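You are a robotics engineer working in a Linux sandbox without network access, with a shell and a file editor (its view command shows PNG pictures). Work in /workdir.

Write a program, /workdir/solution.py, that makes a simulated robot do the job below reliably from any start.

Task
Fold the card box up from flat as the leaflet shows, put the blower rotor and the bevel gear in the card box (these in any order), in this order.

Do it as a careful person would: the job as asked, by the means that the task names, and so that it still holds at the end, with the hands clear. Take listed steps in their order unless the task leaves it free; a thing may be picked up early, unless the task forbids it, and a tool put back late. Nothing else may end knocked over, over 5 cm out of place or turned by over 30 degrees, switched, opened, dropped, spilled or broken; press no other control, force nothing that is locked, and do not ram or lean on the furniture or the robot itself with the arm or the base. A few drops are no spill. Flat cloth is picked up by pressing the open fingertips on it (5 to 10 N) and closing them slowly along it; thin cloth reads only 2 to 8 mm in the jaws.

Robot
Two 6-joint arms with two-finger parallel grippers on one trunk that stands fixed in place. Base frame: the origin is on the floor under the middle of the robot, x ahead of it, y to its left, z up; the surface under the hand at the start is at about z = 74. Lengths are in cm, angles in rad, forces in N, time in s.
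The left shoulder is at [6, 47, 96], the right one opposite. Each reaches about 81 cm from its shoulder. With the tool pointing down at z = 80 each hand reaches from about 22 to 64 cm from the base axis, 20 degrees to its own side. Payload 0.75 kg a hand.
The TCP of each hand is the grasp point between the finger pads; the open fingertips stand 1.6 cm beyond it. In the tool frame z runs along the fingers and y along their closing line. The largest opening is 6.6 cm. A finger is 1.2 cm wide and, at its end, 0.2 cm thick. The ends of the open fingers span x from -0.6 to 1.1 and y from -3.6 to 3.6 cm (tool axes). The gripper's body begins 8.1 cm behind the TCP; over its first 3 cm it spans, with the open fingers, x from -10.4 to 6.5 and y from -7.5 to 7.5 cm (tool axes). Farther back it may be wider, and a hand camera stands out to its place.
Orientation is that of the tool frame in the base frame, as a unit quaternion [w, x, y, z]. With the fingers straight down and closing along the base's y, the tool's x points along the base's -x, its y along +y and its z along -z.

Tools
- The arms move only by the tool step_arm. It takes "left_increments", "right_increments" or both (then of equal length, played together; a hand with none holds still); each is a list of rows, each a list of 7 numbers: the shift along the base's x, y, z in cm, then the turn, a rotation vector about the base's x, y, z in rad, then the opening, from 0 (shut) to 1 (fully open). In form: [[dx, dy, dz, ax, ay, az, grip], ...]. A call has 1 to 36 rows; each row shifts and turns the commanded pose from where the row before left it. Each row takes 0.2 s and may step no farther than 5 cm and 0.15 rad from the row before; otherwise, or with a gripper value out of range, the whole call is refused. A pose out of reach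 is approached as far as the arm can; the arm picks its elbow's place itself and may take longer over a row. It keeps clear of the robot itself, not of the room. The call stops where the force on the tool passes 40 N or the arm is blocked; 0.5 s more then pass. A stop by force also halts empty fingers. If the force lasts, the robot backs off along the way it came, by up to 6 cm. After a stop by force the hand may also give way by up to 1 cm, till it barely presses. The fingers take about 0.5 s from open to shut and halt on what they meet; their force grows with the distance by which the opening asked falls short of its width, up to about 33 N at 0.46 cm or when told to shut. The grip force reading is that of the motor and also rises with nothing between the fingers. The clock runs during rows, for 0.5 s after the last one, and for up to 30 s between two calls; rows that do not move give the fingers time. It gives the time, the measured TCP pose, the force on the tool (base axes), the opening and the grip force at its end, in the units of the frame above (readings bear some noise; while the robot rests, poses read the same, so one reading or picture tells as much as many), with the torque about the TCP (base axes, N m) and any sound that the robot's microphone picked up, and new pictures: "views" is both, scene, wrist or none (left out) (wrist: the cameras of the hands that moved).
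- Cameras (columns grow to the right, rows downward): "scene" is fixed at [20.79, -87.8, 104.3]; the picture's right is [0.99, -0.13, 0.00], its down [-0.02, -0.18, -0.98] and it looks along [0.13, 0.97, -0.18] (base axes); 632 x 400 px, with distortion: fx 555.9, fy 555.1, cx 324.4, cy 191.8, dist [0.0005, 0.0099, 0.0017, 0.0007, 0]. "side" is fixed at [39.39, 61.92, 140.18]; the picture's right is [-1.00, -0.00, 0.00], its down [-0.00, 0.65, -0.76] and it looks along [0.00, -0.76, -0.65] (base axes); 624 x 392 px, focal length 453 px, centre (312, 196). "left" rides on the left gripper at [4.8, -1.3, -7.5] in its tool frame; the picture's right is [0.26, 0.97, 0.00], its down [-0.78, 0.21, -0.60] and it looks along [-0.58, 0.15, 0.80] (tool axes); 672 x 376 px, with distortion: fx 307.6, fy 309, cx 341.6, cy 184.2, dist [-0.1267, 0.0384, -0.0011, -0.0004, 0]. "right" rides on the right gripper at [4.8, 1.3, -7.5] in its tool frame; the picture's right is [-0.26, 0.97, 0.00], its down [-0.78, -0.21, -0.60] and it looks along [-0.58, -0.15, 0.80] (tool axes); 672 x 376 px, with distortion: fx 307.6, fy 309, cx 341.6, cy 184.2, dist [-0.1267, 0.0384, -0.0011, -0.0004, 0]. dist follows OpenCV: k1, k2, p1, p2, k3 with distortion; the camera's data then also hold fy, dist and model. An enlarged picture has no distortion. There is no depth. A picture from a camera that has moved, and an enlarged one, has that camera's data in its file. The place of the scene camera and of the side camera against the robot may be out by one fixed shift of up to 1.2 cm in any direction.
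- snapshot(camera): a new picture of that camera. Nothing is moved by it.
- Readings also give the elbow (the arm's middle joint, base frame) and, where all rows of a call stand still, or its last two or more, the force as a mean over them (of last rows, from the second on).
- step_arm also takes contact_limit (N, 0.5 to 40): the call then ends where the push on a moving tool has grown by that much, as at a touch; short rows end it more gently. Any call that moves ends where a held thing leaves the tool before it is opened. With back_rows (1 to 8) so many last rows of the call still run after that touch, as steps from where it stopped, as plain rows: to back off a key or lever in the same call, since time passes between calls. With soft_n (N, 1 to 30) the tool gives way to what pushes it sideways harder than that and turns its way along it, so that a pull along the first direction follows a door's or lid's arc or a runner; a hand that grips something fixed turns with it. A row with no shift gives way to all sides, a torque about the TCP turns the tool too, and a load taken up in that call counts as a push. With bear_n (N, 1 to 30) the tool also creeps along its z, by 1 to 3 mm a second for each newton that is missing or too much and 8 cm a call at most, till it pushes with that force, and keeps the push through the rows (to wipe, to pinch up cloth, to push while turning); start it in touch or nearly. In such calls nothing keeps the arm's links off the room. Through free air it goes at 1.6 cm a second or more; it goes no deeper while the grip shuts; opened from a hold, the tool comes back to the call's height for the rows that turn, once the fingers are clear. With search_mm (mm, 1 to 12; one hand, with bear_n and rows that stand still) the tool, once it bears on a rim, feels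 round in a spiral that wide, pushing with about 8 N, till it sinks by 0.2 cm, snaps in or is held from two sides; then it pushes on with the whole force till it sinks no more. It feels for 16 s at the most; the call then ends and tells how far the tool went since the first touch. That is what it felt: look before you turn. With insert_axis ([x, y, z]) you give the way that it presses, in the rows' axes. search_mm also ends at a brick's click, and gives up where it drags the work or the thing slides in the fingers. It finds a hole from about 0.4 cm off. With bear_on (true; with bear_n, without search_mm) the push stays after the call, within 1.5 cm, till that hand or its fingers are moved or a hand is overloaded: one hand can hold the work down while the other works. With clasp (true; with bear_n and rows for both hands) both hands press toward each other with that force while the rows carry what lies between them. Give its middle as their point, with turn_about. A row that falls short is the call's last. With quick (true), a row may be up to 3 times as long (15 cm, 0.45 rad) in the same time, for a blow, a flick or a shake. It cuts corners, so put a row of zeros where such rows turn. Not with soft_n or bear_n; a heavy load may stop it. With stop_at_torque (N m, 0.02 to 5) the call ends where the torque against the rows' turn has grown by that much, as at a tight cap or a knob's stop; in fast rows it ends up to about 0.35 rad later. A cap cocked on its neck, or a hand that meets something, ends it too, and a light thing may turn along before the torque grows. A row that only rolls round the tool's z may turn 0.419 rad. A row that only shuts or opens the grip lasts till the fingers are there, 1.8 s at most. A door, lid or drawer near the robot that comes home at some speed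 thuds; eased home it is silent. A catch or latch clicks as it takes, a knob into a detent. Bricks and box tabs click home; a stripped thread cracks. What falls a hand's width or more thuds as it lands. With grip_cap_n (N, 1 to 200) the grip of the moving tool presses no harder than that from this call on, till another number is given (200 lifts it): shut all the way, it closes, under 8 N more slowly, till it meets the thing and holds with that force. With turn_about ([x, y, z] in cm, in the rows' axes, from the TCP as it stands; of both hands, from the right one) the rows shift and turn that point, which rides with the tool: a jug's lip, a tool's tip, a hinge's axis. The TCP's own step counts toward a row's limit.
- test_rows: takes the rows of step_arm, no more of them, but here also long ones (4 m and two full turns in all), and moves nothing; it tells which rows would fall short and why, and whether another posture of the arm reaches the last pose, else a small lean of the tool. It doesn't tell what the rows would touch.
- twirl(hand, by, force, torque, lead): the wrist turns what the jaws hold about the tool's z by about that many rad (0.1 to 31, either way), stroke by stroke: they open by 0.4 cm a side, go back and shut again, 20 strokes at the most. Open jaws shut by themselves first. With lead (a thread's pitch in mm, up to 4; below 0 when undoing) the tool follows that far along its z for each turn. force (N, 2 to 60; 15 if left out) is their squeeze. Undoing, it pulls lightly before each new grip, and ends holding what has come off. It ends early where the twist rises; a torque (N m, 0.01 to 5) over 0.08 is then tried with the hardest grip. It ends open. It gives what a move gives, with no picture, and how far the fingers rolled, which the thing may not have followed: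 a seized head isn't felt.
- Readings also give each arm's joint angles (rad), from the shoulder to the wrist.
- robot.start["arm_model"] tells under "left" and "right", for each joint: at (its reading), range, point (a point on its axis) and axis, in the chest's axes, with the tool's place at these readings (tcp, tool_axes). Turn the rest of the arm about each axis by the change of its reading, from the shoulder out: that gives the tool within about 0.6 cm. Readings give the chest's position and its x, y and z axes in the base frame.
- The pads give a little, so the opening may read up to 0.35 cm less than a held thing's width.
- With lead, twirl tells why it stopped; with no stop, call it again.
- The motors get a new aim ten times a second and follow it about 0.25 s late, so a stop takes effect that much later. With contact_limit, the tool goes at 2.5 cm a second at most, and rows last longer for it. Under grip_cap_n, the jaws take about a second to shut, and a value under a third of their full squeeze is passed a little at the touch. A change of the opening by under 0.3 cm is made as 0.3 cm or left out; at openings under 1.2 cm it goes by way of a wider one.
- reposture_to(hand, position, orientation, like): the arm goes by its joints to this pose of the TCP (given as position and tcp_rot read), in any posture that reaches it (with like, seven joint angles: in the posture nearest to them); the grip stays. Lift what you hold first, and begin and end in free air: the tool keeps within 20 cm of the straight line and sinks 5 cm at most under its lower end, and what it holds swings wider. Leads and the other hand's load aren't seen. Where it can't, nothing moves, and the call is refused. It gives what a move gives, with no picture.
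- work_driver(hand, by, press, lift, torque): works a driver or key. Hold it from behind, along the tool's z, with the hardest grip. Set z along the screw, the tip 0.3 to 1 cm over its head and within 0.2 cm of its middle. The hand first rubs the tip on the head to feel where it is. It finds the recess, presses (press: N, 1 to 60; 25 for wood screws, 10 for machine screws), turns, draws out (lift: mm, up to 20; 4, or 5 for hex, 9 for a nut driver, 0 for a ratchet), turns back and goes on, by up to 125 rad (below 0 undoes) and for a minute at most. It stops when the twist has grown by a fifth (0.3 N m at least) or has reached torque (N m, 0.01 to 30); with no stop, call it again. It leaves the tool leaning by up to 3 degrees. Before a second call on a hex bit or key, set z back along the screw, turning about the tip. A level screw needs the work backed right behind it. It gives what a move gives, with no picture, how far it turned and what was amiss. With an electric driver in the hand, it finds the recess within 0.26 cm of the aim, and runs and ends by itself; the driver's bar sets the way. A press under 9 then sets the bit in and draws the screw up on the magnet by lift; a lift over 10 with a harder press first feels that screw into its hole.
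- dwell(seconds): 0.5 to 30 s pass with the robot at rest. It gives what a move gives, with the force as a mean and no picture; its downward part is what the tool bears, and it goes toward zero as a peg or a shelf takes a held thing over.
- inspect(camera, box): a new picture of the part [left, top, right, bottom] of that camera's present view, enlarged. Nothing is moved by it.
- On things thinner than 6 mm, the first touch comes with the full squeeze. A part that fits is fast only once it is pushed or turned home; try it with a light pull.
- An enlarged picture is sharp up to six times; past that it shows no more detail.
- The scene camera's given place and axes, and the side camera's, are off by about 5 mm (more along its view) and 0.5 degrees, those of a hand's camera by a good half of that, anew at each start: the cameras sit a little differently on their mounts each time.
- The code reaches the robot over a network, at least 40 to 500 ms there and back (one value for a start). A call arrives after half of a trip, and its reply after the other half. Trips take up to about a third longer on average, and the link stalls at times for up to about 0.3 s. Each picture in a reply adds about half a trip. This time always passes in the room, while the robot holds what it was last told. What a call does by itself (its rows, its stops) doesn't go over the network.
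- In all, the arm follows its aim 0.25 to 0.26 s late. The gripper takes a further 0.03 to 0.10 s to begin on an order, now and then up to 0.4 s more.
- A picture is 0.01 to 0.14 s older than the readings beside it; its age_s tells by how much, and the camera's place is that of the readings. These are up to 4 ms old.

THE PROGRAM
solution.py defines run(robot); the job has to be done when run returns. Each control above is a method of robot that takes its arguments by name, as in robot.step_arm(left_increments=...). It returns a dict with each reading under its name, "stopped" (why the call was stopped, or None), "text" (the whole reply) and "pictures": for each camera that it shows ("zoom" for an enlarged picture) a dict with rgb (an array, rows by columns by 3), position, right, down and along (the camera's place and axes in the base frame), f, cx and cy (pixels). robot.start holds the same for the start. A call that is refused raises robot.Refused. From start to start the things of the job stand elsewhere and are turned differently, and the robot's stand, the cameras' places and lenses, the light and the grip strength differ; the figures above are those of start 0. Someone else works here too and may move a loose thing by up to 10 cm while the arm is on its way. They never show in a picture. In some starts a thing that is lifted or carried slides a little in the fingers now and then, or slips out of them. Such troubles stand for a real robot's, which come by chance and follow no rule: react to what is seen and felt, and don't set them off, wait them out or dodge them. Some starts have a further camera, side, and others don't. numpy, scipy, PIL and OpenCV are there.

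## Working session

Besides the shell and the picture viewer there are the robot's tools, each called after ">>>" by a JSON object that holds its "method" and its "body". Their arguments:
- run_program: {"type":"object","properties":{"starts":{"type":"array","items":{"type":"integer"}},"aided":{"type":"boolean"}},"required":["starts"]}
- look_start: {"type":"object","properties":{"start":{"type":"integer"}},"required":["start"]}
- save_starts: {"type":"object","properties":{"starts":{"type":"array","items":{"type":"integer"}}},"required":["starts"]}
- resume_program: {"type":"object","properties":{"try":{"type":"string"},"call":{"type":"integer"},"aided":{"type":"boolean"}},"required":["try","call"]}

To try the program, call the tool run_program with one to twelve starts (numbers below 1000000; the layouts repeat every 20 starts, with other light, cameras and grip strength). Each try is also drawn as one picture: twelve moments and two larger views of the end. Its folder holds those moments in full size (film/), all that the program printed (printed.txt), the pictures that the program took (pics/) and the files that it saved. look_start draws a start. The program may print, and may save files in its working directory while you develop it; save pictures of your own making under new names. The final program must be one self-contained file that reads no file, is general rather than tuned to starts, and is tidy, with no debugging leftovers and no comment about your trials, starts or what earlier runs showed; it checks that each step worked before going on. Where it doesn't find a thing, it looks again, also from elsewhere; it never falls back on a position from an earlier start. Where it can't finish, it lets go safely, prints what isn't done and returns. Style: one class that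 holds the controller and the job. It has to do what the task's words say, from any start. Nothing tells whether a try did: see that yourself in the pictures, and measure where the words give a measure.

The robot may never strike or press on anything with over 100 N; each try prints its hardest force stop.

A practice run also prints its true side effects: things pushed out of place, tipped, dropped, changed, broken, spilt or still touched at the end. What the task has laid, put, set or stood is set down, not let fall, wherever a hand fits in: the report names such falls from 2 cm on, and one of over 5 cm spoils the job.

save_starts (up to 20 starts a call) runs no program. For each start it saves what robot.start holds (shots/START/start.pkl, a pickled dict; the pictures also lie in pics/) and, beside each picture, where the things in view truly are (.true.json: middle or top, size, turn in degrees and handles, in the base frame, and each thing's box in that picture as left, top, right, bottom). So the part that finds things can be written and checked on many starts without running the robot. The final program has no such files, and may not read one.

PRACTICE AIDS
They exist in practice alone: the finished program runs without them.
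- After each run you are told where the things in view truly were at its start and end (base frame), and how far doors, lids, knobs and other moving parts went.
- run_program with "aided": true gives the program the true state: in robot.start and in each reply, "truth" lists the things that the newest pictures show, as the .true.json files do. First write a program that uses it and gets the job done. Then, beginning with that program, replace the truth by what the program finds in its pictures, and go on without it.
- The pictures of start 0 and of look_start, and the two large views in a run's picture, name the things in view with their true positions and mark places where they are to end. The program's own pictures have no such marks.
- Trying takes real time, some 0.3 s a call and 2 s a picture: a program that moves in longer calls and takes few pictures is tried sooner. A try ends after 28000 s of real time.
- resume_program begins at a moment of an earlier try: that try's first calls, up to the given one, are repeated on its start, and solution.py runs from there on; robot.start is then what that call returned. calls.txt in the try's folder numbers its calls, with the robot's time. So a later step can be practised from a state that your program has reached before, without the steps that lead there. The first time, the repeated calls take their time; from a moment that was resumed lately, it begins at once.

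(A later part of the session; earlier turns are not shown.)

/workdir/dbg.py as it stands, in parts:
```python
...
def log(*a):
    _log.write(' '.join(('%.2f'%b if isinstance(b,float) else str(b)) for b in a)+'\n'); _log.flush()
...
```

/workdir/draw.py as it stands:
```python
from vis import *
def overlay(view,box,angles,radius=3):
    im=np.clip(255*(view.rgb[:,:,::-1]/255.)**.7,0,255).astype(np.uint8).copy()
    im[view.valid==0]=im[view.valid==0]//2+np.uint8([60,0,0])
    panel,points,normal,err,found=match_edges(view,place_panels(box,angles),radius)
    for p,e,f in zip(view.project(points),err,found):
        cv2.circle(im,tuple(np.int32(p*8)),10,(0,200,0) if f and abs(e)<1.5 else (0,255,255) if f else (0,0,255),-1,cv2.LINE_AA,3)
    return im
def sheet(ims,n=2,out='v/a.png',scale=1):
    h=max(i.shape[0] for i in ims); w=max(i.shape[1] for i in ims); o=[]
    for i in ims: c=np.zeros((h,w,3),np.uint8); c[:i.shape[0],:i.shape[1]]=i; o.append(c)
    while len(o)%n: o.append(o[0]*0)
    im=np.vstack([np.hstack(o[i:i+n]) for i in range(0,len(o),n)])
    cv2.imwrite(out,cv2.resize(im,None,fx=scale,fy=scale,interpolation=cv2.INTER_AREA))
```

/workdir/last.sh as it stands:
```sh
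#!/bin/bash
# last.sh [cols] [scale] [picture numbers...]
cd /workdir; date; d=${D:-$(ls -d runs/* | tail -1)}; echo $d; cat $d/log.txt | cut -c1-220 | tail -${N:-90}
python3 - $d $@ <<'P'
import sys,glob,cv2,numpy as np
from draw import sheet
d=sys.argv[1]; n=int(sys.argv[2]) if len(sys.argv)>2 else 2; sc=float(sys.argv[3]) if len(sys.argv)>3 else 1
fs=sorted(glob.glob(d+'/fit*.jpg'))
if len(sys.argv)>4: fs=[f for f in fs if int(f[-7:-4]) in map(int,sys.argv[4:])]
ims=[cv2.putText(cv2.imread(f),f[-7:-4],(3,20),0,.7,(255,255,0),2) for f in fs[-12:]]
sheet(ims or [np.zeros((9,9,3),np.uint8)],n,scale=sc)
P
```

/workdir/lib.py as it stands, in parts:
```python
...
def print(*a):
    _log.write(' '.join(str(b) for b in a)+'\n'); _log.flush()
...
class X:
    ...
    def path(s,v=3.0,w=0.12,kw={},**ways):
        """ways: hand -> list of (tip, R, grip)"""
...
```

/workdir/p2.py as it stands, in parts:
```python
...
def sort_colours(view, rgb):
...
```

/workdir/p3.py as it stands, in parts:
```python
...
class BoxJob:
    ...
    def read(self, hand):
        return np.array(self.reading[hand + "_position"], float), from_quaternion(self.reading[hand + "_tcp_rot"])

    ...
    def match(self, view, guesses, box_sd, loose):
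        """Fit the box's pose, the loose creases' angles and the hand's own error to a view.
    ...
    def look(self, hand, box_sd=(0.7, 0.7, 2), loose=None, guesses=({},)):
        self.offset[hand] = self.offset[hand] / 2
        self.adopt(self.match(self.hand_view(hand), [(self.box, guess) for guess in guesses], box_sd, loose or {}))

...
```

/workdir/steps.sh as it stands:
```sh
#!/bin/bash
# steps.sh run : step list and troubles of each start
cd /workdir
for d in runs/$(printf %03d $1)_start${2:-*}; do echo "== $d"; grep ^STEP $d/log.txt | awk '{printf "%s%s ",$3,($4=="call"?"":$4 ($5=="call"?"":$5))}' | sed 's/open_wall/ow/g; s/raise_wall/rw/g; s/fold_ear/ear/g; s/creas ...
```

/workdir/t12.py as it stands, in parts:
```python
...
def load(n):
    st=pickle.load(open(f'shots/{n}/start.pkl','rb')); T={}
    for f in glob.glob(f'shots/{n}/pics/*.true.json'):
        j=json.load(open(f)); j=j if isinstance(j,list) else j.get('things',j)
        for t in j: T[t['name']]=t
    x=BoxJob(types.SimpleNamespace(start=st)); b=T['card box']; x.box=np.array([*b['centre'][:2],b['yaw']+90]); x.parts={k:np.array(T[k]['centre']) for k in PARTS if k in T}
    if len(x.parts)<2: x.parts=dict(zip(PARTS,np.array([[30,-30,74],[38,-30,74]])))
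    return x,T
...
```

```bash
cd /workdir && W=150 ./steps.sh 95; cut -c1-200 runs/095_start60/log.txt | head -30
```

```text
== runs/095_start54
survey slide survey ow1 rw1 survey slide survey rw1 st39.0 ow-1 ow-1 rw-1 ear-11 ear11 ear-1-1 ear1-1 sq-1 cf-1 rf-1 cf1 rf1 pickrotor placerotor survey pickgear survey pickgear placegear survey pickgear placegear survey 
  # ['stops so far: 1, the hardest at 40 N', 'stopped in row 3 (right hand): the force on the tool passed its limit at 40 N (the readings are from aft
FAILED RuntimeError('a move was stopped') ['raise_wall:993', 'bend:977', 'move:651'] B118 rf1 box[30.5 19.6  7. ] t0
FAILED RuntimeError('a move was stopped') ['place_part:1446'] F87 B88 rf90 lf90 rb90 lb90 Ro90 Rt90 Ri90 Lo90 Lt86 Li93 box[32.9  7.5  0. ] t0
  # ["right hand out of reach, approached as far as the arm can: row 8 (row 8: the arm would meet the robot's body; short by 1.4 cm and 0.0 rad)"]
FAILED RuntimeError('a pose was out of reach') ['pick_part:1437', 'pick_part:1226', 'travel:688', 'move:656'] F87 B88 rf90 lf90 rb90 lb90 Ro90 Rt90 Ri
FAILED RuntimeError('a move was stopped') ['place_part:1446'] F87 B88 rf90 lf90 rb90 lb90 Ro90 Rt90 Ri90 Lo90 Lt86 Li93 box[32.9  7.5  0. ] t0
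FAILED RuntimeError('the bevel gear is not in the box') ['place_part:1447', 'place_part:1267'] F87 B88 rf90 lf90 rb90 lb90 Ro90 Rt90 Ri90 Lo90 Lt86 Li
== runs/095_start55
survey slide survey ow1 rw1 st39.0 ow-1 rw-1 ear-11 ear11 ear-1-1 ear1-1 sq-1 cf-1 rf-1 cf1 rf1 pickrotor placerotor survey pickrotor placerotor pickgear placegear survey pickgear survey pickgear placegear 
FAILED RuntimeError('a move was stopped') ['place_part:1446'] F87 B88 rf90 lf90 rb90 lb90 Ro90 Rt90 Ri89 Lo90 Lt87 Li92 box[33.5  9.   1. ] t0
FAILED RuntimeError('a move was stopped') ['place_part:1446'] F87 B88 rf90 lf90 rb90 lb90 Ro90 Rt90 Ri89 Lo90 Lt87 Li92 box[33.2  9.2  1. ] t0
FAILED RuntimeError('a finger has landed on something beside the bevel gear') ['pick_part:1437', 'pick_part:1240'] F87 B88 rf90 lf90 rb90 lb90 Ro90 Rt
== runs/095_start56
survey ow1 slide survey rw1 st39.0 ow-1 rw-1 ear-11 ear11 ear-1-1 ear1-1 sq-1 cf-1 rf-1 cf1 rf1 pickrotor placerotor survey pickrotor placerotor pickgear placegear survey pickgear placegear 
FAILED RuntimeError('a move was stopped') ['place_part:1446'] F87 B88 rf90 lf90 rb90 lb90 Ro90 Rt88 Ri92 Lo90 Lt88 Li92 box[32.3  6.6  1. ] t0
FAILED RuntimeError('a move was stopped') ['place_part:1446'] F87 B88 rf90 lf90 rb90 lb90 Ro90 Rt88 Ri92 Lo90 Lt88 Li92 box[32.3  6.5  1. ] t0
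== runs/095_start59
survey slide survey ow1 rw1 st39.0 ow-1 ow-1 rw-1 ear-11 ear11 ear-1-1 ear1-1 sq-1 cf-1 rf-1 cf1 rf1 pickrotor placerotor survey pickrotor placerotor pickgear placegear survey pickgear placegear 
FAILED RuntimeError('a move was stopped') ['place_part:1446'] F87 B88 rf90 lf90 rb90 lb90 Ro90 Rt87 Ri92 Lo90 Lt94 Li85 box[32.6  7.2  0. ] t0
FAILED RuntimeError('a move was stopped') ['place_part:1446'] F87 B88 rf90 lf90 rb90 lb90 Ro90 Rt87 Ri92 Lo90 Lt94 Li85 box[32.4  7.1  0. ] t0
== runs/095_start60
survey survey survey survey survey survey survey survey survey survey survey survey survey survey 
  # ['stops so far: 1', 'stopped in row 9 (left hand): the arm was blocked; the commanded pose is now the measured one']
FAILED RuntimeError('a move was stopped') ['survey:775', 'views_from:766', 'move:651']  box[35.4  0.5 36. ] t0
  # ['left hand out of reach, approached as far as the arm can: row 1 (row 1: joint 3, 5 at its end (1 is at the shoulder); short by 1.9 cm and 0.035 
FAILED RuntimeError('a pose was out of reach') ['survey:775', 'views_from:766', 'move:656']  box[35.4  0.5 36. ] t0
  # ['left hand out of reach, approached as far as the arm can: row 1 (row 1: joint 3, 5 at its end (1 is at the shoulder); short by 2.8 cm and 0.017 
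FAILED RuntimeError('a pose was out of reach') ['survey:775', 'views_from:766', 'move:656']  box[35.4  0.5 36. ] t0
  # ['left hand out of reach, approached as far as the arm can: row 1 (row 1: joint 3, 5 at its end (1 is at the shoulder); short by 2.8 cm and 0.0 ra
FAILED RuntimeError('a pose was out of reach') ['survey:775', 'views_from:766', 'move:656']  box[35.4  0.5 36. ] t0
  # ['left hand out of reach, approached as far as the arm can: row 1 (row 1: joint 3, 5 at its end (1 is at the shoulder); short by 2.4 cm and 0.017 
FAILED RuntimeError('a pose was out of reach') ['survey:775', 'views_from:766', 'move:656']  box[35.4  0.5 36. ] t0
  # ['left hand out of reach, approached as far as the arm can: row 1 (row 1: joint 3, 5 at its end (1 is at the shoulder); short by 2.9 cm and 0.017 
FAILED RuntimeError('a pose was out of reach') ['survey:775', 'views_from:766', 'move:656']  box[35.4  0.5 36. ] t0
  # ['left hand out of reach, approached as far as the arm can: row 1 (row 1: joint 3, 5 at its end (1 is at the shoulder); short by 2.8 cm and 0.0 ra
FAILED RuntimeError('a pose was out of reach') ['survey:775', 'views_from:766', 'move:656']  box[35.4  0.5 36. ] t0
  # ['left hand out of reach, approached as far as the arm can: row 1 (row 1: joint 3, 5 at its end (1 is at the shoulder); short by 3.1 cm and 0.035 
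FAILED RuntimeError('a pose was out of reach') ['survey:775', 'views_from:766', 'move:656']  box[35.4  0.5 36. ] t0
  # ['left hand out of reach, approached as far as the arm can: row 1 (row 1: joint 3, 5 at its end (1 is at the shoulder); short by 2.8 cm and 0.017 
FAILED RuntimeError('a pose was out of reach') ['survey:775', 'views_from:766', 'move:656']  box[35.4  0.5 36. ] t0
  # ['left hand out of reach, approached as far as the arm can: row 1 (row 1: joint 3, 5 at its end (1 is at the shoulder); short by 2.8 cm and 0.0 ra
FAILED RuntimeError('a pose was out of reach') ['survey:775', 'views_from:766', 'move:656']  box[35.4  0.5 36. ] t0
  # ['left hand out of reach, approached as far as the arm can: row 1 (row 1: joint 3, 5 at its end (1 is at the shoulder); short by 3.1 cm and 0.035 
FAILED RuntimeError('a pose was out of reach') ['survey:775', 'views_from:766', 'move:656']  box[35.4  0.5 36. ] t0
  # ['left hand out of reach, approached as far as the arm can: row 1 (row 1: joint 3, 5 at its end (1 is at the shoulder); short by 2.8 cm and 0.017 
FAILED RuntimeError('a pose was out of reach') ['survey:775', 'views_from:766', 'move:656']  box[35.4  0.5 36. ] t0
  # ['left hand out of reach, approached as far as the arm can: row 1 (row 1: joint 3, 5 at its end (1 is at the shoulder); short by 2.9 cm and 0.0 ra
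FAILED RuntimeError('a pose was out of reach') ['survey:775', 'views_from:766', 'move:656']  box[35.4  0.5 36. ] t0
  # ['left hand out of reach, approached as far as the arm can: row 1 (row 1: joint 3, 5 at its end (1 is at the shoulder); short by 3.1 cm and 0.035 
FAILED RuntimeError('a pose was out of reach') ['survey:775', 'views_from:766', 'move:656']  box[35.4  0.5 36. ] t0
stop
== runs/095_start61
survey slide survey ow1 rw1 survey rw1 st39.0 ow-1 ow-1 st39.0 rw-1 st39.0 ear-11 ear11 ear-1-1 survey ear-1-1 ear1-1 survey ear1-1 survey ear1-1 survey ear1-1 survey ear1-1 survey ear1-1 survey 
  # ['stops so far: 1, the hardest at 41 N', 'stopped in row 2 (right hand): the force on the tool passed its limit at 41 N (the readings are from aft
FAILED RuntimeError('a move was stopped') ['raise_wall:993', 'bend:977', 'move:651'] F1 B39 rf1 Ro1 box[30.9 23.5  1. ] t1
  # ['stops so far: 2, the hardest at 41 N', 'stopped in row 3 (right hand): the force on the tool passed its limit at 40 N (the readings are from aft
FAILED RuntimeError('a move was stopped') ['fold_ear:1028', 'pinch_wall:889', 'withdraw:694', 'travel:688', 'move:651'] F78 B79 rf-14 lf82 rb-1 lb70 b
FAILED RuntimeError('the work lies out of reach') ['fold_ear:1045', 'first_reachable:596'] F78 B92 rf89 lf82 rb-1 lb70 box[32.3 24.2  2. ] t0
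FAILED RuntimeError('the work lies out of reach') ['fold_ear:1045', 'first_reachable:596'] F78 B89 rf89 lf82 rb-1 lb70 box[32.5 24.1  3. ] t0
FAILED RuntimeError('the work lies out of reach') ['fold_ear:1045', 'first_reachable:596'] F78 B89 rf89 lf82 rb-1 lb70 box[32.7 23.9  4. ] t0
FAILED RuntimeError('the work lies out of reach') ['fold_ear:1045', 'first_reachable:596'] F78 B91 rf89 lf82 rb-1 lb70 box[33.4 23.7  5. ] t0
FAILED RuntimeError('the work lies out of reach') ['fold_ear:1045', 'first_reachable:596'] F78 B90 rf89 lf82 rb-1 lb70 box[32.3 24.4  4. ] t0
FAILED RuntimeError('the work lies out of reach') ['fold_ear:1045', 'first_reachable:596'] F78 B90 rf89 lf82 rb-1 lb70 box[32.4 24.2  5. ] t0
== runs/095_start62
survey slide survey ow1 rw1 st39.0 ow-1 rw-1 ear-11 ear11 ear-1-1 ear1-1 sq-1 cf-1 rf-1 cf1 rf1 pickrotor placerotor survey survey pickrotor placerotor pickgear survey survey pickgear placegear survey survey st32.5 survey survey st32.5 survey survey st32.5 survey survey st32.5 survey 
FAILED RuntimeError('a move was stopped') ['place_part:1446'] F88 B88 rf90 lf90 rb90 lb90 Ro90 Rt86 Ri94 Lo90 Lt86 Li93 box[32.5  5.9  1. ] t0
FAILED RuntimeError('the box does not look as it should') ['survey:783', 'adopt:724'] F88 B88 rf90 lf90 rb90 lb90 Ro90 Rt86 Ri94 Lo90 Lt86 Li93 box[32
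FAILED RuntimeError('the bevel gear is not where it was') ['pick_part:1437', 'pick_part:1230'] F88 B88 rf90 lf90 rb90 lb90 Ro90 Rt86 Ri94 Lo90 Lt86 Li
FAILED RuntimeError('the box does not look as it should') ['survey:783', 'adopt:724'] F88 B88 rf90 lf90 rb90 lb90 Ro90 Rt86 Ri94 Lo90 Lt86 Li93 box[32
FAILED RuntimeError('a move was stopped') ['place_part:1446'] F88 B88 rf90 lf90 rb90 lb90 Ro90 Rt86 Ri94 Lo90 Lt86 Li93 box[32.4  5.9  1. ] t0
FAILED RuntimeError('the box does not look as it should') ['survey:783', 'adopt:724'] F88 B88 rf90 lf90 rb90 lb90 Ro90 Rt86 Ri94 Lo90 Lt86 Li93 box[32
  # ['right hand out of reach, approached as far as the arm can: row 10 (row 10: the arm is stretched; short by 0.8 cm and 0.0 rad)']
FAILED RuntimeError('a pose was out of reach') ['straighten:916', 'pinch_wall:889', 'withdraw:694', 'travel:688', 'move:656'] F88 B88 rf90 lf90 rb90 l
FAILED RuntimeError('the box does not look as it should') ['survey:783', 'adopt:724'] F88 B88 rf90 lf90 rb90 lb90 Ro90 Rt86 Ri94 Lo90 Lt86 Li93 box[32
FAILED RuntimeError('the fingers missed the wall') ['straighten:916', 'pinch_wall:900'] F88 B88 rf90 lf90 rb90 lb90 Ro90 Rt86 Ri94 Lo90 Lt86 Li93 box[
FAILED RuntimeError('the box does not look as it should') ['survey:783', 'adopt:724'] F88 B88 rf90 lf90 rb90 lb90 Ro90 Rt86 Ri94 Lo90 Lt86 Li93 box[32
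FAILED RuntimeError('the fingers missed the wall') ['straighten:916', 'pinch_wall:900'] F88 B88 rf90 lf90 rb90 lb90 Ro90 Rt86 Ri94 Lo90 Lt86 Li93 box[
FAILED RuntimeError('the box does not look as it should') ['survey:783', 'adopt:724'] F88 B88 rf90 lf90 rb90 lb90 Ro90 Rt86 Ri94 Lo90 Lt86 Li93 box[32
FAILED RuntimeError('the fingers missed the wall') ['straighten:916', 'pinch_wall:900'] F88 B88 rf90 lf90 rb90 lb90 Ro90 Rt86 Ri94 Lo90 Lt86 Li93 box[
FAILED RuntimeError('the box does not look as it should') ['survey:783', 'adopt:724'] F88 B88 rf90 lf90 rb90 lb90 Ro90 Rt86 Ri94 Lo90 Lt86 Li93 box[32
stop
== runs/095_start63
survey slide survey ow1 ow1 rw1 st39.0 ow-1 ow-1 rw-1 ear-11 ear11 ear-1-1 ear1-1 sq-1 cf-1 rf-1 cf1 rf1 pickrotor placerotor survey survey pickrotor survey survey pickrotor placerotor pickgear placegear survey pickgear placegear 
FAILED RuntimeError('a move was stopped') ['place_part:1446'] F87 B87 rf90 lf90 rb90 lb90 Ro90 Rt89 Ri90 Lo90 Lt91 Li88 box[32.2  5.5  0. ] t0
FAILED RuntimeError('the box does not look as it should') ['survey:783', 'adopt:724'] F87 B87 rf90 lf90 rb90 lb90 Ro90 Rt89 Ri90 Lo90 Lt91 Li88 box[32
  # ['stops so far: 1, the hardest at 50 N', 'stopped in row 3 (right hand): the force on the tool passed its limit at 50 N (the readings are from aft
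FAILED RuntimeError('a move was stopped') ['pick_part:1437', 'pick_part:1236', 'go:659', 'move:651'] F87 B87 rf90 lf90 rb90 lb90 Ro90 Rt89 Ri90 Lo90 L
FAILED RuntimeError('the box does not look as it should') ['survey:783', 'adopt:724'] F87 B87 rf90 lf90 rb90 lb90 Ro90 Rt89 Ri90 Lo90 Lt91 Li88 box[32
FAILED RuntimeError('a move was stopped') ['place_part:1446'] F87 B87 rf90 lf90 rb90 lb90 Ro90 Rt89 Ri91 Lo90 Lt91 Li88 box[32.3  5.5  0. ] t0
STEP 1 survey  call 0 t0 |  box[35.4  0.5 36. ] t0
  # ['stops so far: 1', 'stopped in row 9 (left hand): the arm was blocked; the commanded pose is now the measured one']
    ~l n9 d[-6.4 24.9 -1.5] max2.8 F[ 2. -1.  1.] push[0. 0. 0.] at[40.5  8.4 26.5] r n9 d[-5.2 16.4 -3.8] max2.1 F[3. 4. 1.] push[0. 0. 0.] at[28.1 -7.9 26.1]
FAILED RuntimeError('a move was stopped') ['survey:775', 'views_from:766', 'move:651']  box[35.4  0.5 36. ] t0
 pic 1
STEP 2 survey  call 2 t3 |  box[35.4  0.5 36. ] t0
  # ['left hand out of reach, approached as far as the arm can: row 1 (row 1: joint 3, 5 at its end (1 is at the shoulder); short by 1.9 cm and 0.035 rad)']
FAILED RuntimeError('a pose was out of reach') ['survey:775', 'views_from:766', 'move:656']  box[35.4  0.5 36. ] t0
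 pic 2
STEP 3 survey  call 4 t4 |  box[35.4  0.5 36. ] t0
  # ['left hand out of reach, approached as far as the arm can: row 1 (row 1: joint 3, 5 at its end (1 is at the shoulder); short by 2.8 cm and 0.017 rad)']
FAILED RuntimeError('a pose was out of reach') ['survey:775', 'views_from:766', 'move:656']  box[35.4  0.5 36. ] t0
 pic 3
STEP 4 survey  call 6 t5 |  box[35.4  0.5 36. ] t0
  # ['left hand out of reach, approached as far as the arm can: row 1 (row 1: joint 3, 5 at its end (1 is at the shoulder); short by 2.8 cm and 0.0 rad)']
FAILED RuntimeError('a pose was out of reach') ['survey:775', 'views_from:766', 'move:656']  box[35.4  0.5 36. ] t0
 pic 4
STEP 5 survey  call 8 t6 |  box[35.4  0.5 36. ] t0
  # ['left hand out of reach, approached as far as the arm can: row 1 (row 1: joint 3, 5 at its end (1 is at the shoulder); short by 2.4 cm and 0.017 rad)']
FAILED RuntimeError('a pose was out of reach') ['survey:775', 'views_from:766', 'move:656']  box[35.4  0.5 36. ] t0
 pic 5
STEP 6 survey  call 10 t7 |  box[35.4  0.5 36. ] t0
  # ['left hand out of reach, approached as far as the arm can: row 1 (row 1: joint 3, 5 at its end (1 is at the shoulder); short by 2.9 cm and 0.017 rad)']
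FAILED RuntimeError('a pose was out of reach') ['survey:775', 'views_from:766', 'move:656']  box[35.4  0.5 36. ] t0
 pic 6
STEP 7 survey  call 12 t8 |  box[35.4  0.5 36. ] t0
  # ['left hand out of reach, approached as far as the arm can: row 1 (row 1: joint 3, 5 at its end (1 is at the shoulder); short by 2.8 cm and 0.0 rad)']
FAILED RuntimeError('a pose was out of reach') ['survey:775', 'views_from:766', 'move:656']  box[35.4  0.5 36. ] t0
 pic 7
STEP 8 survey  call 14 t9 |  box[35.4  0.5 36. ] t0
```

```bash
cd /workdir && ls runs/095_start60 | head -50; head -8 runs/095_start60/calls.txt | cut -c1-400; python3 - <<'P'
import pickle,numpy as np,sys
sys.argv=['x']
import importlib.util
import solution as S
np.set_printoptions(precision=2,suppress=True,linewidth=200)
for k in (1,2,3,4):
    d,calls,start,pics=pickle.load(open(f'runs/095_start60/state_{k}.pkl','rb'))
    r=d['reading']; print(k,r['left_position'],r['left_tcp_rot'],r['left_joint angles'],r['left_elbow'])
print(start['arm_model']['left']['range'])
import glob
for f in sorted(glob.glob('runs/09[35]_start*/state_1.pkl')):
    r=pickle.load(open(f,'rb'))[0]['reading']; print(f[5:16],np.array(r['left_position']),np.array(r['left_joint angles']),np.array(r['right_position']),np.array(r['right_joint angles']))
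P
```

```text
calls.txt
film
film.png
fit001.jpg
fit002.jpg
fit003.jpg
fit004.jpg
fit005.jpg
fit006.jpg
fit007.jpg
fit008.jpg
fit009.jpg
fit010.jpg
fit011.jpg
fit012.jpg
fit013.jpg
fit014.jpg
log.txt
pics
printed.txt
solution.py
state_1.pkl
state_10.pkl
state_11.pkl
state_12.pkl
state_13.pkl
state_14.pkl
state_2.pkl
state_3.pkl
state_4.pkl
state_5.pkl
state_6.pkl
state_7.pkl
state_8.pkl
state_9.pkl
1 3.3 s step_arm
2 3.4 s inspect
3 4.2 s step_arm
4 4.2 s inspect
5 5.1 s step_arm
6 5.1 s inspect
7 6.0 s step_arm
8 6.0 s inspect
1 [35.36, 1.08, 101.3] [-0.008, 0.003, 1.0, 0.012] [1.002, 0.953, 0.0, 0.178, 0.0, 2.039, 0.995] [20.99, 23.5, 108.51]
2 [41.26, 8.51, 101.95] [-0.131, -0.014, 0.991, -0.033] [0.744, 1.026, 0.0, 0.03, 0.286, 2.213, 0.929] [27.19, 27.61, 106.4]
3 [41.26, 8.51, 101.96] [-0.131, -0.014, 0.991, -0.033] [0.744, 1.026, 0.0, 0.03, 0.286, 2.213, 0.929] [27.19, 27.61, 106.4]
4 [41.26, 8.5, 101.96] [-0.131, -0.014, 0.991, -0.033] [0.744, 1.026, 0.0, 0.03, 0.286, 2.213, 0.929] [27.21, 27.5, 106.41]
[[-3.05433, 3.05433], [-1.81514, 1.22173], [0.0, 0.0], [0.03491, 3.10669], [-3.05433, 3.05433], [-1.8326, 2.19911], [-3.05433, 3.05433]]
093_start40 [ 28.16   6.56 105.89] [1.07 0.39 0.   1.03 0.   1.74 1.06] [ 40.34 -35.32  98.09] [0.33 0.06 0.   1.77 0.   1.34 0.33]
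093_start41 [ 34.77  32.33 104.66] [ 0.47 -0.11  0.    1.74  0.    1.53  0.47] [34.69 -5.32 96.68] [0.97 0.57 0.   1.05 0.   1.55 0.96]
093_start42 [ 31.44  16.24 107.37] [0.88 0.15 0.   1.33 0.   1.68 0.88] [ 33.2  -12.01 104.55] [0.91 0.31 0.   1.2  0.   1.65 0.9 ]
093_start43 [38.04 27.51 96.84] [0.55 0.11 0.   1.75 0.   1.31 0.54] [ 27.78  -7.83 104.23] [1.06 0.33 0.   1.19 0.   1.65 1.06]
093_start44 [ 26.39  12.08 107.2 ] [1.04 0.17 0.   1.31 0.   1.68 1.04] [ 28.09  -6.62 104.99] [1.07 0.38 0.   1.08 0.   1.7  1.06]
093_start45 [ 32.12  14.97 104.07] [0.89 0.2  0.   1.38 0.   1.59 0.89] [ 36.78 -19.73 103.42] [0.72 0.19 0.   1.41 0.   1.56 0.72]
093_start48 [34.41  7.51 99.15] [0.95 0.48 0.   1.12 0.   1.57 0.94] [ 45.23 -32.52  99.12] [ 0.35  0.23  0.    1.5  -0.    1.43  0.35]
093_start49 [ 36.7   20.06 103.58] [0.72 0.18 0.   1.42 0.   1.56 0.72] [34.2  -8.28 97.88] [0.94 0.45 0.   1.2  0.   1.51 0.94]
093_start50 [ 26.72  11.25 106.35] [1.04 0.2  0.   1.3  0.   1.66 1.04] [ 33.54 -10.83 102.71] [0.92 0.35 0.   1.2  0.   1.61 0.92]
093_start51 [ 35.17   1.72 100.37] [1.   0.77 0.   0.56 0.   1.83 0.99] [ 31.81 -33.02 101.97] [ 0.5  -0.19  0.    1.92  0.    1.44  0.49]
093_start52 [38.18 16.98 98.23] [0.75 0.31 0.   1.42 0.   1.44 0.75] [ 31.45 -16.21 107.23] [0.88 0.15 0.   1.33 0.   1.67 0.87]
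093_start53 [37.48 44.01 97.3 ] [ 0.09 -0.09  0.    1.97  0.    1.28  0.09] [28.61  0.73 94.27] [1.13 0.67 0.   0.95 0.   1.54 1.12]
095_start54 [ 31.97  31.98 103.45] [ 0.52 -0.18  0.    1.85  0.    1.49  0.52] [28.65  0.12 94.31] [1.12 0.65 0.   0.99 0.   1.52 1.11]
095_start55 [ 36.36  34.22 100.51] [ 0.4  -0.07  0.    1.83 -0.    1.4   0.4 ] [28.64 -0.19 94.23] [1.12 0.64 0.   1.02 0.   1.51 1.11]
095_start56 [ 32.19  14.68 100.74] [0.89 0.21 0.   1.47 0.   1.48 0.89] [33.82 -9.64 97.68] [0.93 0.4  0.   1.29 0.   1.47 0.93]
095_start59 [ 36.31  20.7  101.36] [0.71 0.16 0.   1.52 0.   1.48 0.71] [ 33.56 -10.56  97.14] [0.92 0.38 0.   1.35 0.   1.44 0.92]
095_start60 [ 35.36   1.08 101.3 ] [1.   0.95 0.   0.18 0.   2.04 0.99] [ 34.04 -24.17 105.42] [0.68 0.02 0.   1.57 0.   1.58 0.68]
095_start61 [34.99 27.7  98.33] [0.59 0.01 0.   1.82 0.   1.33 0.58] [ 28.43  -4.33 104.95] [1.09 0.48 0.   0.92 0.   1.76 1.08]
095_start62 [ 30.35  18.25 107.36] [0.87 0.07 0.   1.44 0.   1.66 0.87] [34.64 -6.05 96.98] [0.96 0.54 0.   1.09 0.   1.54 0.95]
095_start63 [ 40.97  30.25 104.79] [ 0.45  0.11  0.    1.48 -0.    1.58  0.45] [34.92 -3.71 99.91] [0.98 0.64 0.   0.81 0.   1.71 0.97]
```

View /workdir/runs/095_start60/film.png

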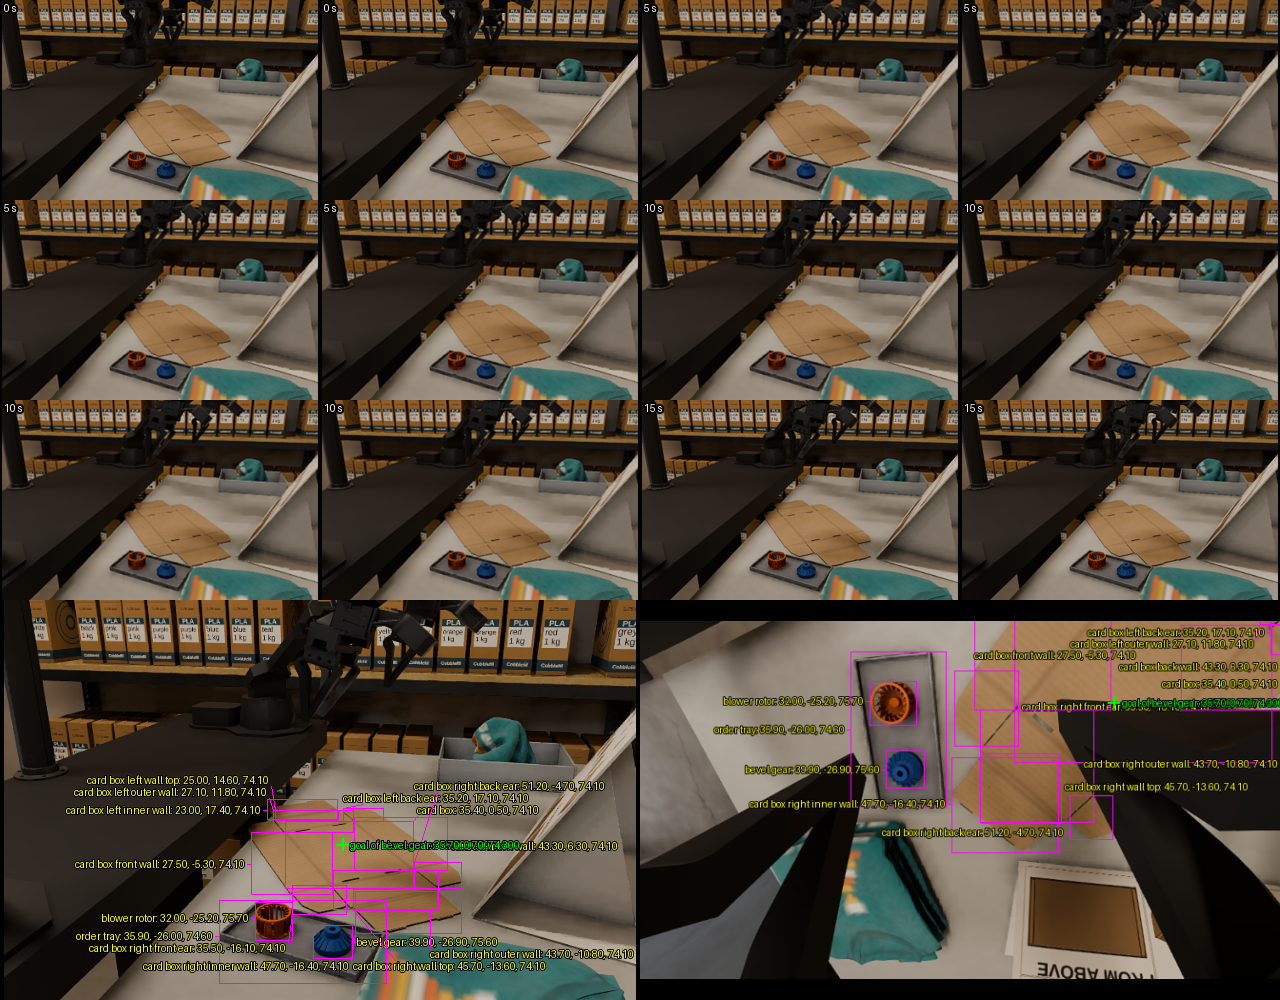

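```bash
cd /workdir && cat t12.py; sed -n '/INJ drop/,$p' runs/095_start62/log.txt | cut -c1-190 | sed 's/F8[0-9] B8[0-9] rf90 lf90 rb90 lb90.*Li9[0-9]//' | head -90
```

```text
import pickle,json,glob,numpy as np,types,sys
src=''.join(open(f).read() for f in('p1.py','p2.py','p3.py'))
G={'log':lambda *a:None}; exec(src,G); globals().update(G)
np.set_printoptions(precision=1,suppress=True,linewidth=200,legacy='1.25')
def load(n):
    st=pickle.load(open(f'shots/{n}/start.pkl','rb')); T={}
    for f in glob.glob(f'shots/{n}/pics/*.true.json'):
        j=json.load(open(f)); j=j if isinstance(j,list) else j.get('things',j)
        for t in j: T[t['name']]=t
    x=BoxJob(types.SimpleNamespace(start=st)); b=T['card box']; x.box=np.array([*b['centre'][:2],b['yaw']+90]); x.parts={k:np.array(T[k]['centre']) for k in PARTS if k in T}
    if len(x.parts)<2: x.parts=dict(zip(PARTS,np.array([[30,-30,74],[38,-30,74]])))
    return x,T
if __name__=='__main__':
  for n in range(20):
    x,T=load(n); t=T.get('order tray',{})
    print(n,t.get('centre'),t.get('yaw'),[T.get(k,{}).get('centre') for k in PARTS],[round(x.station(a)[1],1) for a in (29,31,33,35,37,38.5,40)])
  x,T=load(1)
  for side in (1,-1):
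    for bx in ((29,31,33,35) if side>0 else (36,37,38.5)):
      for hd in (-10,0,10):
        out=[]
        for lean in (20,28,36,40):
            best=0
            for cy in np.arange(10,30,.5):
                x.box=np.array([bx,cy,hd]); end=-1; index=ear(side,end)
                arc=lambda a:x.on_panel(index,[8.2*side,(10.5+4.6)*end,0],{index:a,wall(side):85})
                ax=x.tool((102-lean)*end,-12*side,lean*end,(lean-12)*end)
                if all(x.reaches('right',x.world(p),ax) for p in (arc(90),arc(136))): best=cy
                elif best: break
            out.append(best)
        print(side,bx,hd,out)
 INJ drop 0.52 [  0.84 -14.7   12.  ]
  # ['heard: thud']
 pic 55
 INJ now {'name': 'blower rotor', 'centre': [34.4, -28.0, 75.3], 'size': [4.4, 4.4, 2.6], 'yaw': -83.0, 'tilt': 0, 'foot_top_z': [74.0, 76.6]}
    ~r n1 d[0.1 0.1 1.2] max1.2 F[4. 4. 0.] push[0. 0. 0.] at[  2.1 -18.5   0.6]
    ~r n6 d[0. 0. 0.] max0.0 F[ 3.  2. -0.] push[0. 0. 0.] at[  1.9 -18.5   0.6]
    ~r n3 d[ 0.7 -0.   3.7] max1.4 F[ 1.  0. -4.] push[0. 0. 0.] at[  1.8 -18.7   3.5]
    ~r n7 d[-1.6  4.   7.6] max2.8 F[-4. -5.  0.] push[0. 0. 0.] at[  0.8 -14.9  12.1]
    ~r n4 d[ 0. -0. -0.] max0.0 F[-1. -2. -0.] push[0. 0. 0.] at[  1.  -14.7  12. ]
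FAILED RuntimeError('a move was stopped') ['place_part:1446']  box[32.5  5.9  1. ] t0
 pic 56
STEP 20 survey  call 328 t534 |  box[32.5  5.9  1. ] t0
 look57 l 342+147/1 570+123/10 box [-11.6  -6.  -74. ] dz -0.18 w [ 2.5 -1.1 -3.2] 
 look58 l 772+55/1 902+43/0 box [-12.3  -3.3 -69.4] dz -0.18 w [ 2.4 -1.1 -3.2] 
FAILED RuntimeError('the box does not look as it should') ['survey:783', 'adopt:724']  box[32.5  5.9  1. ] t0
 pic 59
STEP 21 survey  call 336 t542 |  box[32.5  5.9  1. ] t0
 look60 l 19+73/81 256+61/11 box [-0.3  0.3 -1.5] dz -0.18 w [ 2.4 -1.1 -3.2] 
 look61 l 24+157/120 249+187/71 box [-0.8  0.2 -1.2] dz -0.24 w [ 2.4 -0.9 -3.2] 
 look62 r 21+38/34 box [-0.8  0.2 -1.2] dz 0.02 w [-1.   0.8 -0. ] 
 look63 r 79+157/25 box [-0.8  0.2 -1.2] dz 0.03 w [-1.1  1.1  0. ] 
 part blower rotor 0.98 [ 34.32 -28.22  74.  ] [34.4, -28.0, 75.3]
 part bevel gear 0.85 [ 40.47 -12.06  74.  ] [41.6, -11.8, 75.6]
STEP 22 pick_part blower rotor call 342 t548 |  box[32.5  5.9  1. ] t0
 axes right (-90, 0, -15)
 axes right (-90, 0, -15, 0)
 part blower rotor 0.98 [ 34.64 -28.04  74.  ] [34.4, -28.0, 75.3]
 part blower rotor 0.96 [ 34.63 -28.04  74.  ] [34.4, -28.0, 75.3]
 touch [-0.05  0.06  0.27] t565 r [  3.  -34.1   0.3] F [-5. -5. 14.] op 6.0/0 |  box[32.5  5.9  1. ] t0
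 gripped [0.05 0.13 0.5 ] t569 r [  3.1 -34.    0.5] F [1. 2. 1.] op 4.2/20 |  box[32.5  5.9  1. ] t0
 pic 66
STEP 23 place_part blower rotor call 354 t570 |  box[32.5  5.9  1. ] t0
 look67 r 24+203/24 box [ 0.2  0.2 -1.4] dz 0.24 w [-1.4 -0.5 -0.1] 
 set t578 r [0.3 1.8 0.9] F [ 1. -0. 10.] op 4.2/20 |  box[32.5  5.9  1. ] t0
 part blower rotor 0.96 [32.78  7.68 74.  ] [32.8, 7.8, 75.6]
STEP 24 pick_part bevel gear call 362 t582 |  box[32.4  5.8  1. ] t0
 INJ shift [-4.3  -7.87  0.  ]
 axes right (-90, 0, -15)
 axes right (-90, 0, -15, 0)
 part bevel gear 0.00 None [41.6, -11.8, 75.6]
FAILED RuntimeError('the bevel gear is not where it was') ['pick_part:1437', 'pick_part:1230']  box[32.4  5.8  1. ] t0
 pic 70
STEP 25 survey  call 365 t586 |  box[32.4  5.8  1. ] t0
 look71 l 248+155/2 285+127/4 box [-12.2  -2.7 -71.9] dz -0.24 w [ 2.4 -0.9 -3.2] 
 look72 l 662+100/9 741+101/12 box [ -8.5  -3.5 -45.1] dz -0.25 w [ 2.5 -0.8 -3.2] 
FAILED RuntimeError('the box does not look as it should') ['survey:783', 'adopt:724']  box[32.4  5.8  1. ] t0
 pic 73
STEP 26 survey  call 372 t592 |  box[32.4  5.8  1. ] t0
 look74 l 25+86/81 348+32/12 box [-0.5  0.3 -1.5] dz -0.23 w [ 2.3 -0.9 -3.2] 
 look75 l 30+182/122 251+185/71 box [-0.7  0.2 -1.1] dz -0.26 w [ 2.5 -1.  -3.2] 
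 look76 r 23+59/34 box [-0.7  0.2 -1.1] dz 0.24 w [-1.   0.7 -0. ] 
 look77 r 81+155/25 box [-0.7  0.2 -1.1] dz 0.24 w [-1.2  1.2  0. ] 
 part bevel gear 0.89 [ 40.43 -12.1   74.  ] [41.6, -11.8, 75.6]
STEP 27 pick_part bevel gear call 378 t599 |  box[32.4  5.8  1. ] t0
 axes right (-90, 0, -15)
 axes right (-90, 0, -15, 0)
 part bevel gear 0.76 [ 41.71 -11.92  74.  ] [41.6, -11.8, 75.6]
 part bevel gear 0.75 [ 41.69 -11.85  74.  ] [41.6, -11.8, 75.6]
 touch [0.12 0.11 0.85] t616 r [ 10.2 -17.8   0.8] F [-2. -5. 12.] op 6.1/0 |  box[32.4  5.8  1. ] t0
 gripped [0.04 0.16 0.9 ] t619 r [ 10.1 -17.7   0.9] F [5. 3. 1.] op 4.0/19 |  box[32.4  5.8  1. ] t0
 pic 80
STEP 28 place_part bevel gear call 390 t621 |  box[32.4  5.8  1. ] t0
 INJ drop 0.79 [  1.96 -12.46  12.  ]
 pic 81
 INJ now {'name': 'bevel gear', 'centre': [25.2, -32.9, 75.4], 'size': [4.1, 4.1, 2.4], 'yaw': -86.0, 'tilt': 127, 'foot_top_z': [73.0, 77.7]}
    ~r n1 d[0.2 0.1 1.3] max1.3 F[5. 3. 1.] push[0. 0. 0.] at[ 10.2 -17.7   0.9]
    ~r n6 d[0. 0. 0.] max0.0 F[5. 3. 1.] push[0. 0. 0.] at[ 10.1 -17.7   0.9]
    ~r n3 d[ 0.  -0.6  3. ] max1.0 F[ 4.  4. -4.] push[0. 0. 0.] at[  9.5 -18.1   3.2]
    ~r n9 d[-8.   5.8  8.7] max3.4 F[ 5.  6. -2.] push[0. 0. 0.] at[  2.  -12.5  11.9]
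    ~r n4 d[0. 0. 0.] max0.0 F[1. 2. 1.] push[0. 0. 0.] at[  2.1 -12.4  12. ]
FAILED RuntimeError('a move was stopped') ['place_part:1446']  box[32.4  5.9  1. ] t0
 pic 82
STEP 29 survey  call 394 t627 |  box[32.4  5.9  1. ] t0
 look83 l 229+151/2 455+137/13 box [-12.1  -2.8 -70.5] dz -0.26 w [ 2.5 -1.  -3.2] 
 look84 l 679+82/15 669+98/11 box [-10.    4.7  85.3] dz -0.26 w [ 2.5 -0.8 -3.2] 
FAILED RuntimeError('the box does not look as it should') ['survey:783', 'adopt:724']  box[32.4  5.9  1. ] t0
 pic 85
STEP 30 survey  call 402 t635 |  box[32.4  5.9  1. ] t0
 look86 l 29+98/51 280+49/13 box [-3.9  3.  88.2] dz -0.48 w [ 3.9 -1.1 -3.2] F71 B68 rf90 lf90 rb88 lb90 Ro93 Rt85 Ri95 Lo90 Lt85 Li95
 look87 l 242+187/73 247+188/71 box [ -4.3   4.1 -91.2] dz -0.26 w [ 2.5 -0.9 -3.2] 
 look88 r 431+27/6 box [-3.9  3.  88.2] dz 0.24 w [-1.5 -0.2 -0. ] F71 B68 rf90 lf90 rb88 lb90 Ro93 Rt85 Ri95 Lo90 Lt85 Li95
 look89 r 673+111/0 box [-3.9  3.  88.2] dz 0.24 w [-1.4 -0.5 -0.1] F71 B68 rf90 lf90 rb88 lb90 Ro93 Rt85 Ri95 Lo90 Lt85 Li95
 part bevel gear 0.75 [ 25.02 -33.65  74.  ] [25.2, -32.9, 75.4]
STEP 31 straighten 32.5 call 408 t642 |  box[32.4  5.9  1. ] t0
  # ['right hand out of reach, approached as far as the arm can: row 10 (row 10: the arm is stretched; short by 0.8 cm and 0.0 rad)']
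FAILED RuntimeError('a pose was out of reach') ['straighten:916', 'pinch_wall:889', 'withdraw:694', 'travel:688', 'move:656']  box[32
 pic 90
STEP 32 survey  call 410 t649 |  box[32.4  5.9  1. ] t0
 look91 l 308+147/1 622+120/3 box [-12.3  -3.1 -69.5] dz -0.48 w [ 3.9 -1.1 -3.2] F71 B68 rf90 lf90 rb88 lb90 Ro93 Rt85 Ri95 Lo90 Lt85 Li95
 look92 l 616+97/8 764+74/8 box [ -9.3  -1.2 -51.5] dz -0.49 w [ 3.8 -1.  -3.2] F70 B67 rf90 lf90 rb88 lb88 Ro93 Rt85 Ri95 Lo93 Lt85 Li95
```

```bash
cd /workdir && cat t14.py | head -40; D=runs/095_start62 N=0 ./last.sh 2 1 83 84 86 87 74 75
```

```text
import pickle,sys,numpy as np,cv2
src=''.join(open(f).read() for f in('p1.py','p2.py'))
exec(src)
from draw import sheet
def unpack(v):
    w=SimpleNamespace(K=v['K'],eye=v['eye'],axes=v['axes'],pivot=v['pivot'],valid=v['valid'],offset=np.zeros(3),twist=np.eye(3)); sort_colours(w,v['rgb'].astype(np.float32)); return w
def show(view,box,angles):
    h,w=view.valid.shape; v,u=np.mgrid[0:h,0:w].reshape(2,-1)
    label=cast(place_panels(box,angles),view.eye,rays(view,np.c_[u,v]))[0].reshape(h,w)
    im=np.clip(255*(view.rgb[:,:,::-1]/255.)**.7,0,255).astype(np.uint8); o=im.copy()
    ground=on_level(view,np.c_[u,v],0); near=(abs((ground[:,:2]-box[:2])@turn(EZ,box[2])[:2,:2])<[16,28]).all(1).reshape(h,w)
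    o[view.card&near&(label==0)&(view.valid>0)]=(0,0,255); o[view.bare&(label==1)&(view.valid>0)]=(255,0,0)
    return [im,o]
if __name__=='__main__':
    ims=[]
    for a in sys.argv[1:]:
        r,s,n=map(int,a.split(':')); d=pickle.load(open(f'runs/{r:03d}_start{s}/look{n:03d}.pkl','rb')); views=[unpack(v) for v in d['views']]
        sd=d['angle_sd']; fits=[]
        for p,g in d['guesses']:
                an=d['angles'].copy(); an[list(g)]=list(g.values()); fits.append(fit_box(views[0],p,an,d['box_sd'],sd,d['doubt']))
        f=min(fits,key=lambda f:f.cost); print(a,round(f.wrong,3),f.box.round(1),f.angles.round(),d['truth'])
        for v in [f.view]: ims+=show(v,f.box,f.angles)
    sheet(ims,2,scale=1)
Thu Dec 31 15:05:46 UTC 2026
runs/095_start62
```

View /workdir/v/a.png

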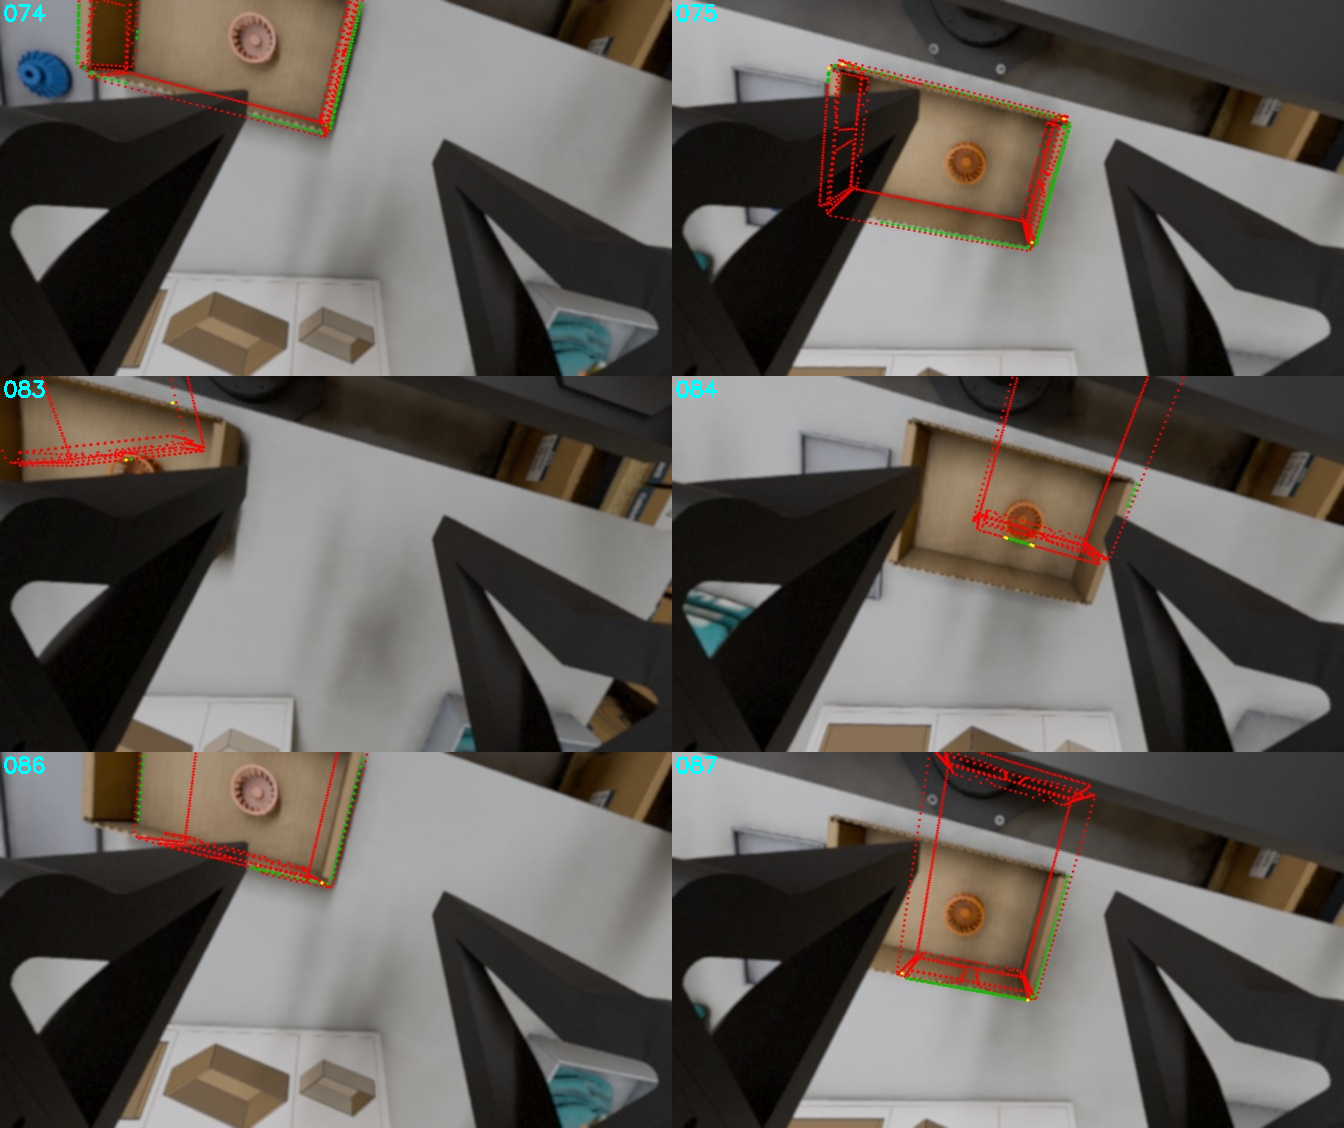

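```bash
cd /workdir && cat > t32.py <<'P'
import pickle,sys,glob,re,numpy as np,cv2,os
def load_src():
    G={}; exec(''.join(open(f).read() for f in('p1.py','p2.py')),G); return G
G=load_src(); globals().update(G)
def unpack(v):
    w=SimpleNamespace(K=v['K'],eye=v['eye'],axes=v['axes'],pivot=v['pivot'],valid=v['valid'],offset=np.zeros(3),twist=np.eye(3)); sort_colours(w,v['rgb'].astype(np.float32)); return w
def cases(lo=70):
    for d in sorted(glob.glob('runs/*')):
        if int(d[5:8])<lo or not os.path.exists(d+'/log.txt'): continue
        L=open(d+'/log.txt').read().split('\n')
        for i,l in enumerate(L):
            if re.match(r'STEP \d+ survey',l):
                ns=[]
                for m in L[i+1:i+6]:
                    if m.startswith(('STEP','FAILED')): break
                    q=re.match(r' look(\d+) l',m)
                    if q: ns.append(int(q[1]))
                if len(ns)==2:
                    ds=[pickle.load(open(f'{d}/look{n:03d}.pkl','rb')) for n in ns]
                    if ds[0]['truth'] is not None: yield d,ns,ds
if __name__=='__main__':
    import collections
    c=collections.Counter()
    for d,ns,ds in cases():
        a=np.nan_to_num(ds[0]['truth'][1]); c[int(a[1]>60)+int(a[2]>60),int((a[3:7]>50).sum()),int(a[7]>60)+int(a[10]>60)]+=1
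    print(sorted(c.items()))
P
python3 t32.py
```

```text
[((0, 0, 0), 121), ((1, 0, 0), 3), ((2, 0, 0), 2), ((2, 1, 0), 1), ((2, 2, 0), 6), ((2, 3, 0), 14), ((2, 3, 1), 14), ((2, 4, 0), 25), ((2, 4, 1), 8), ((2, 4, 2), 38)]
```

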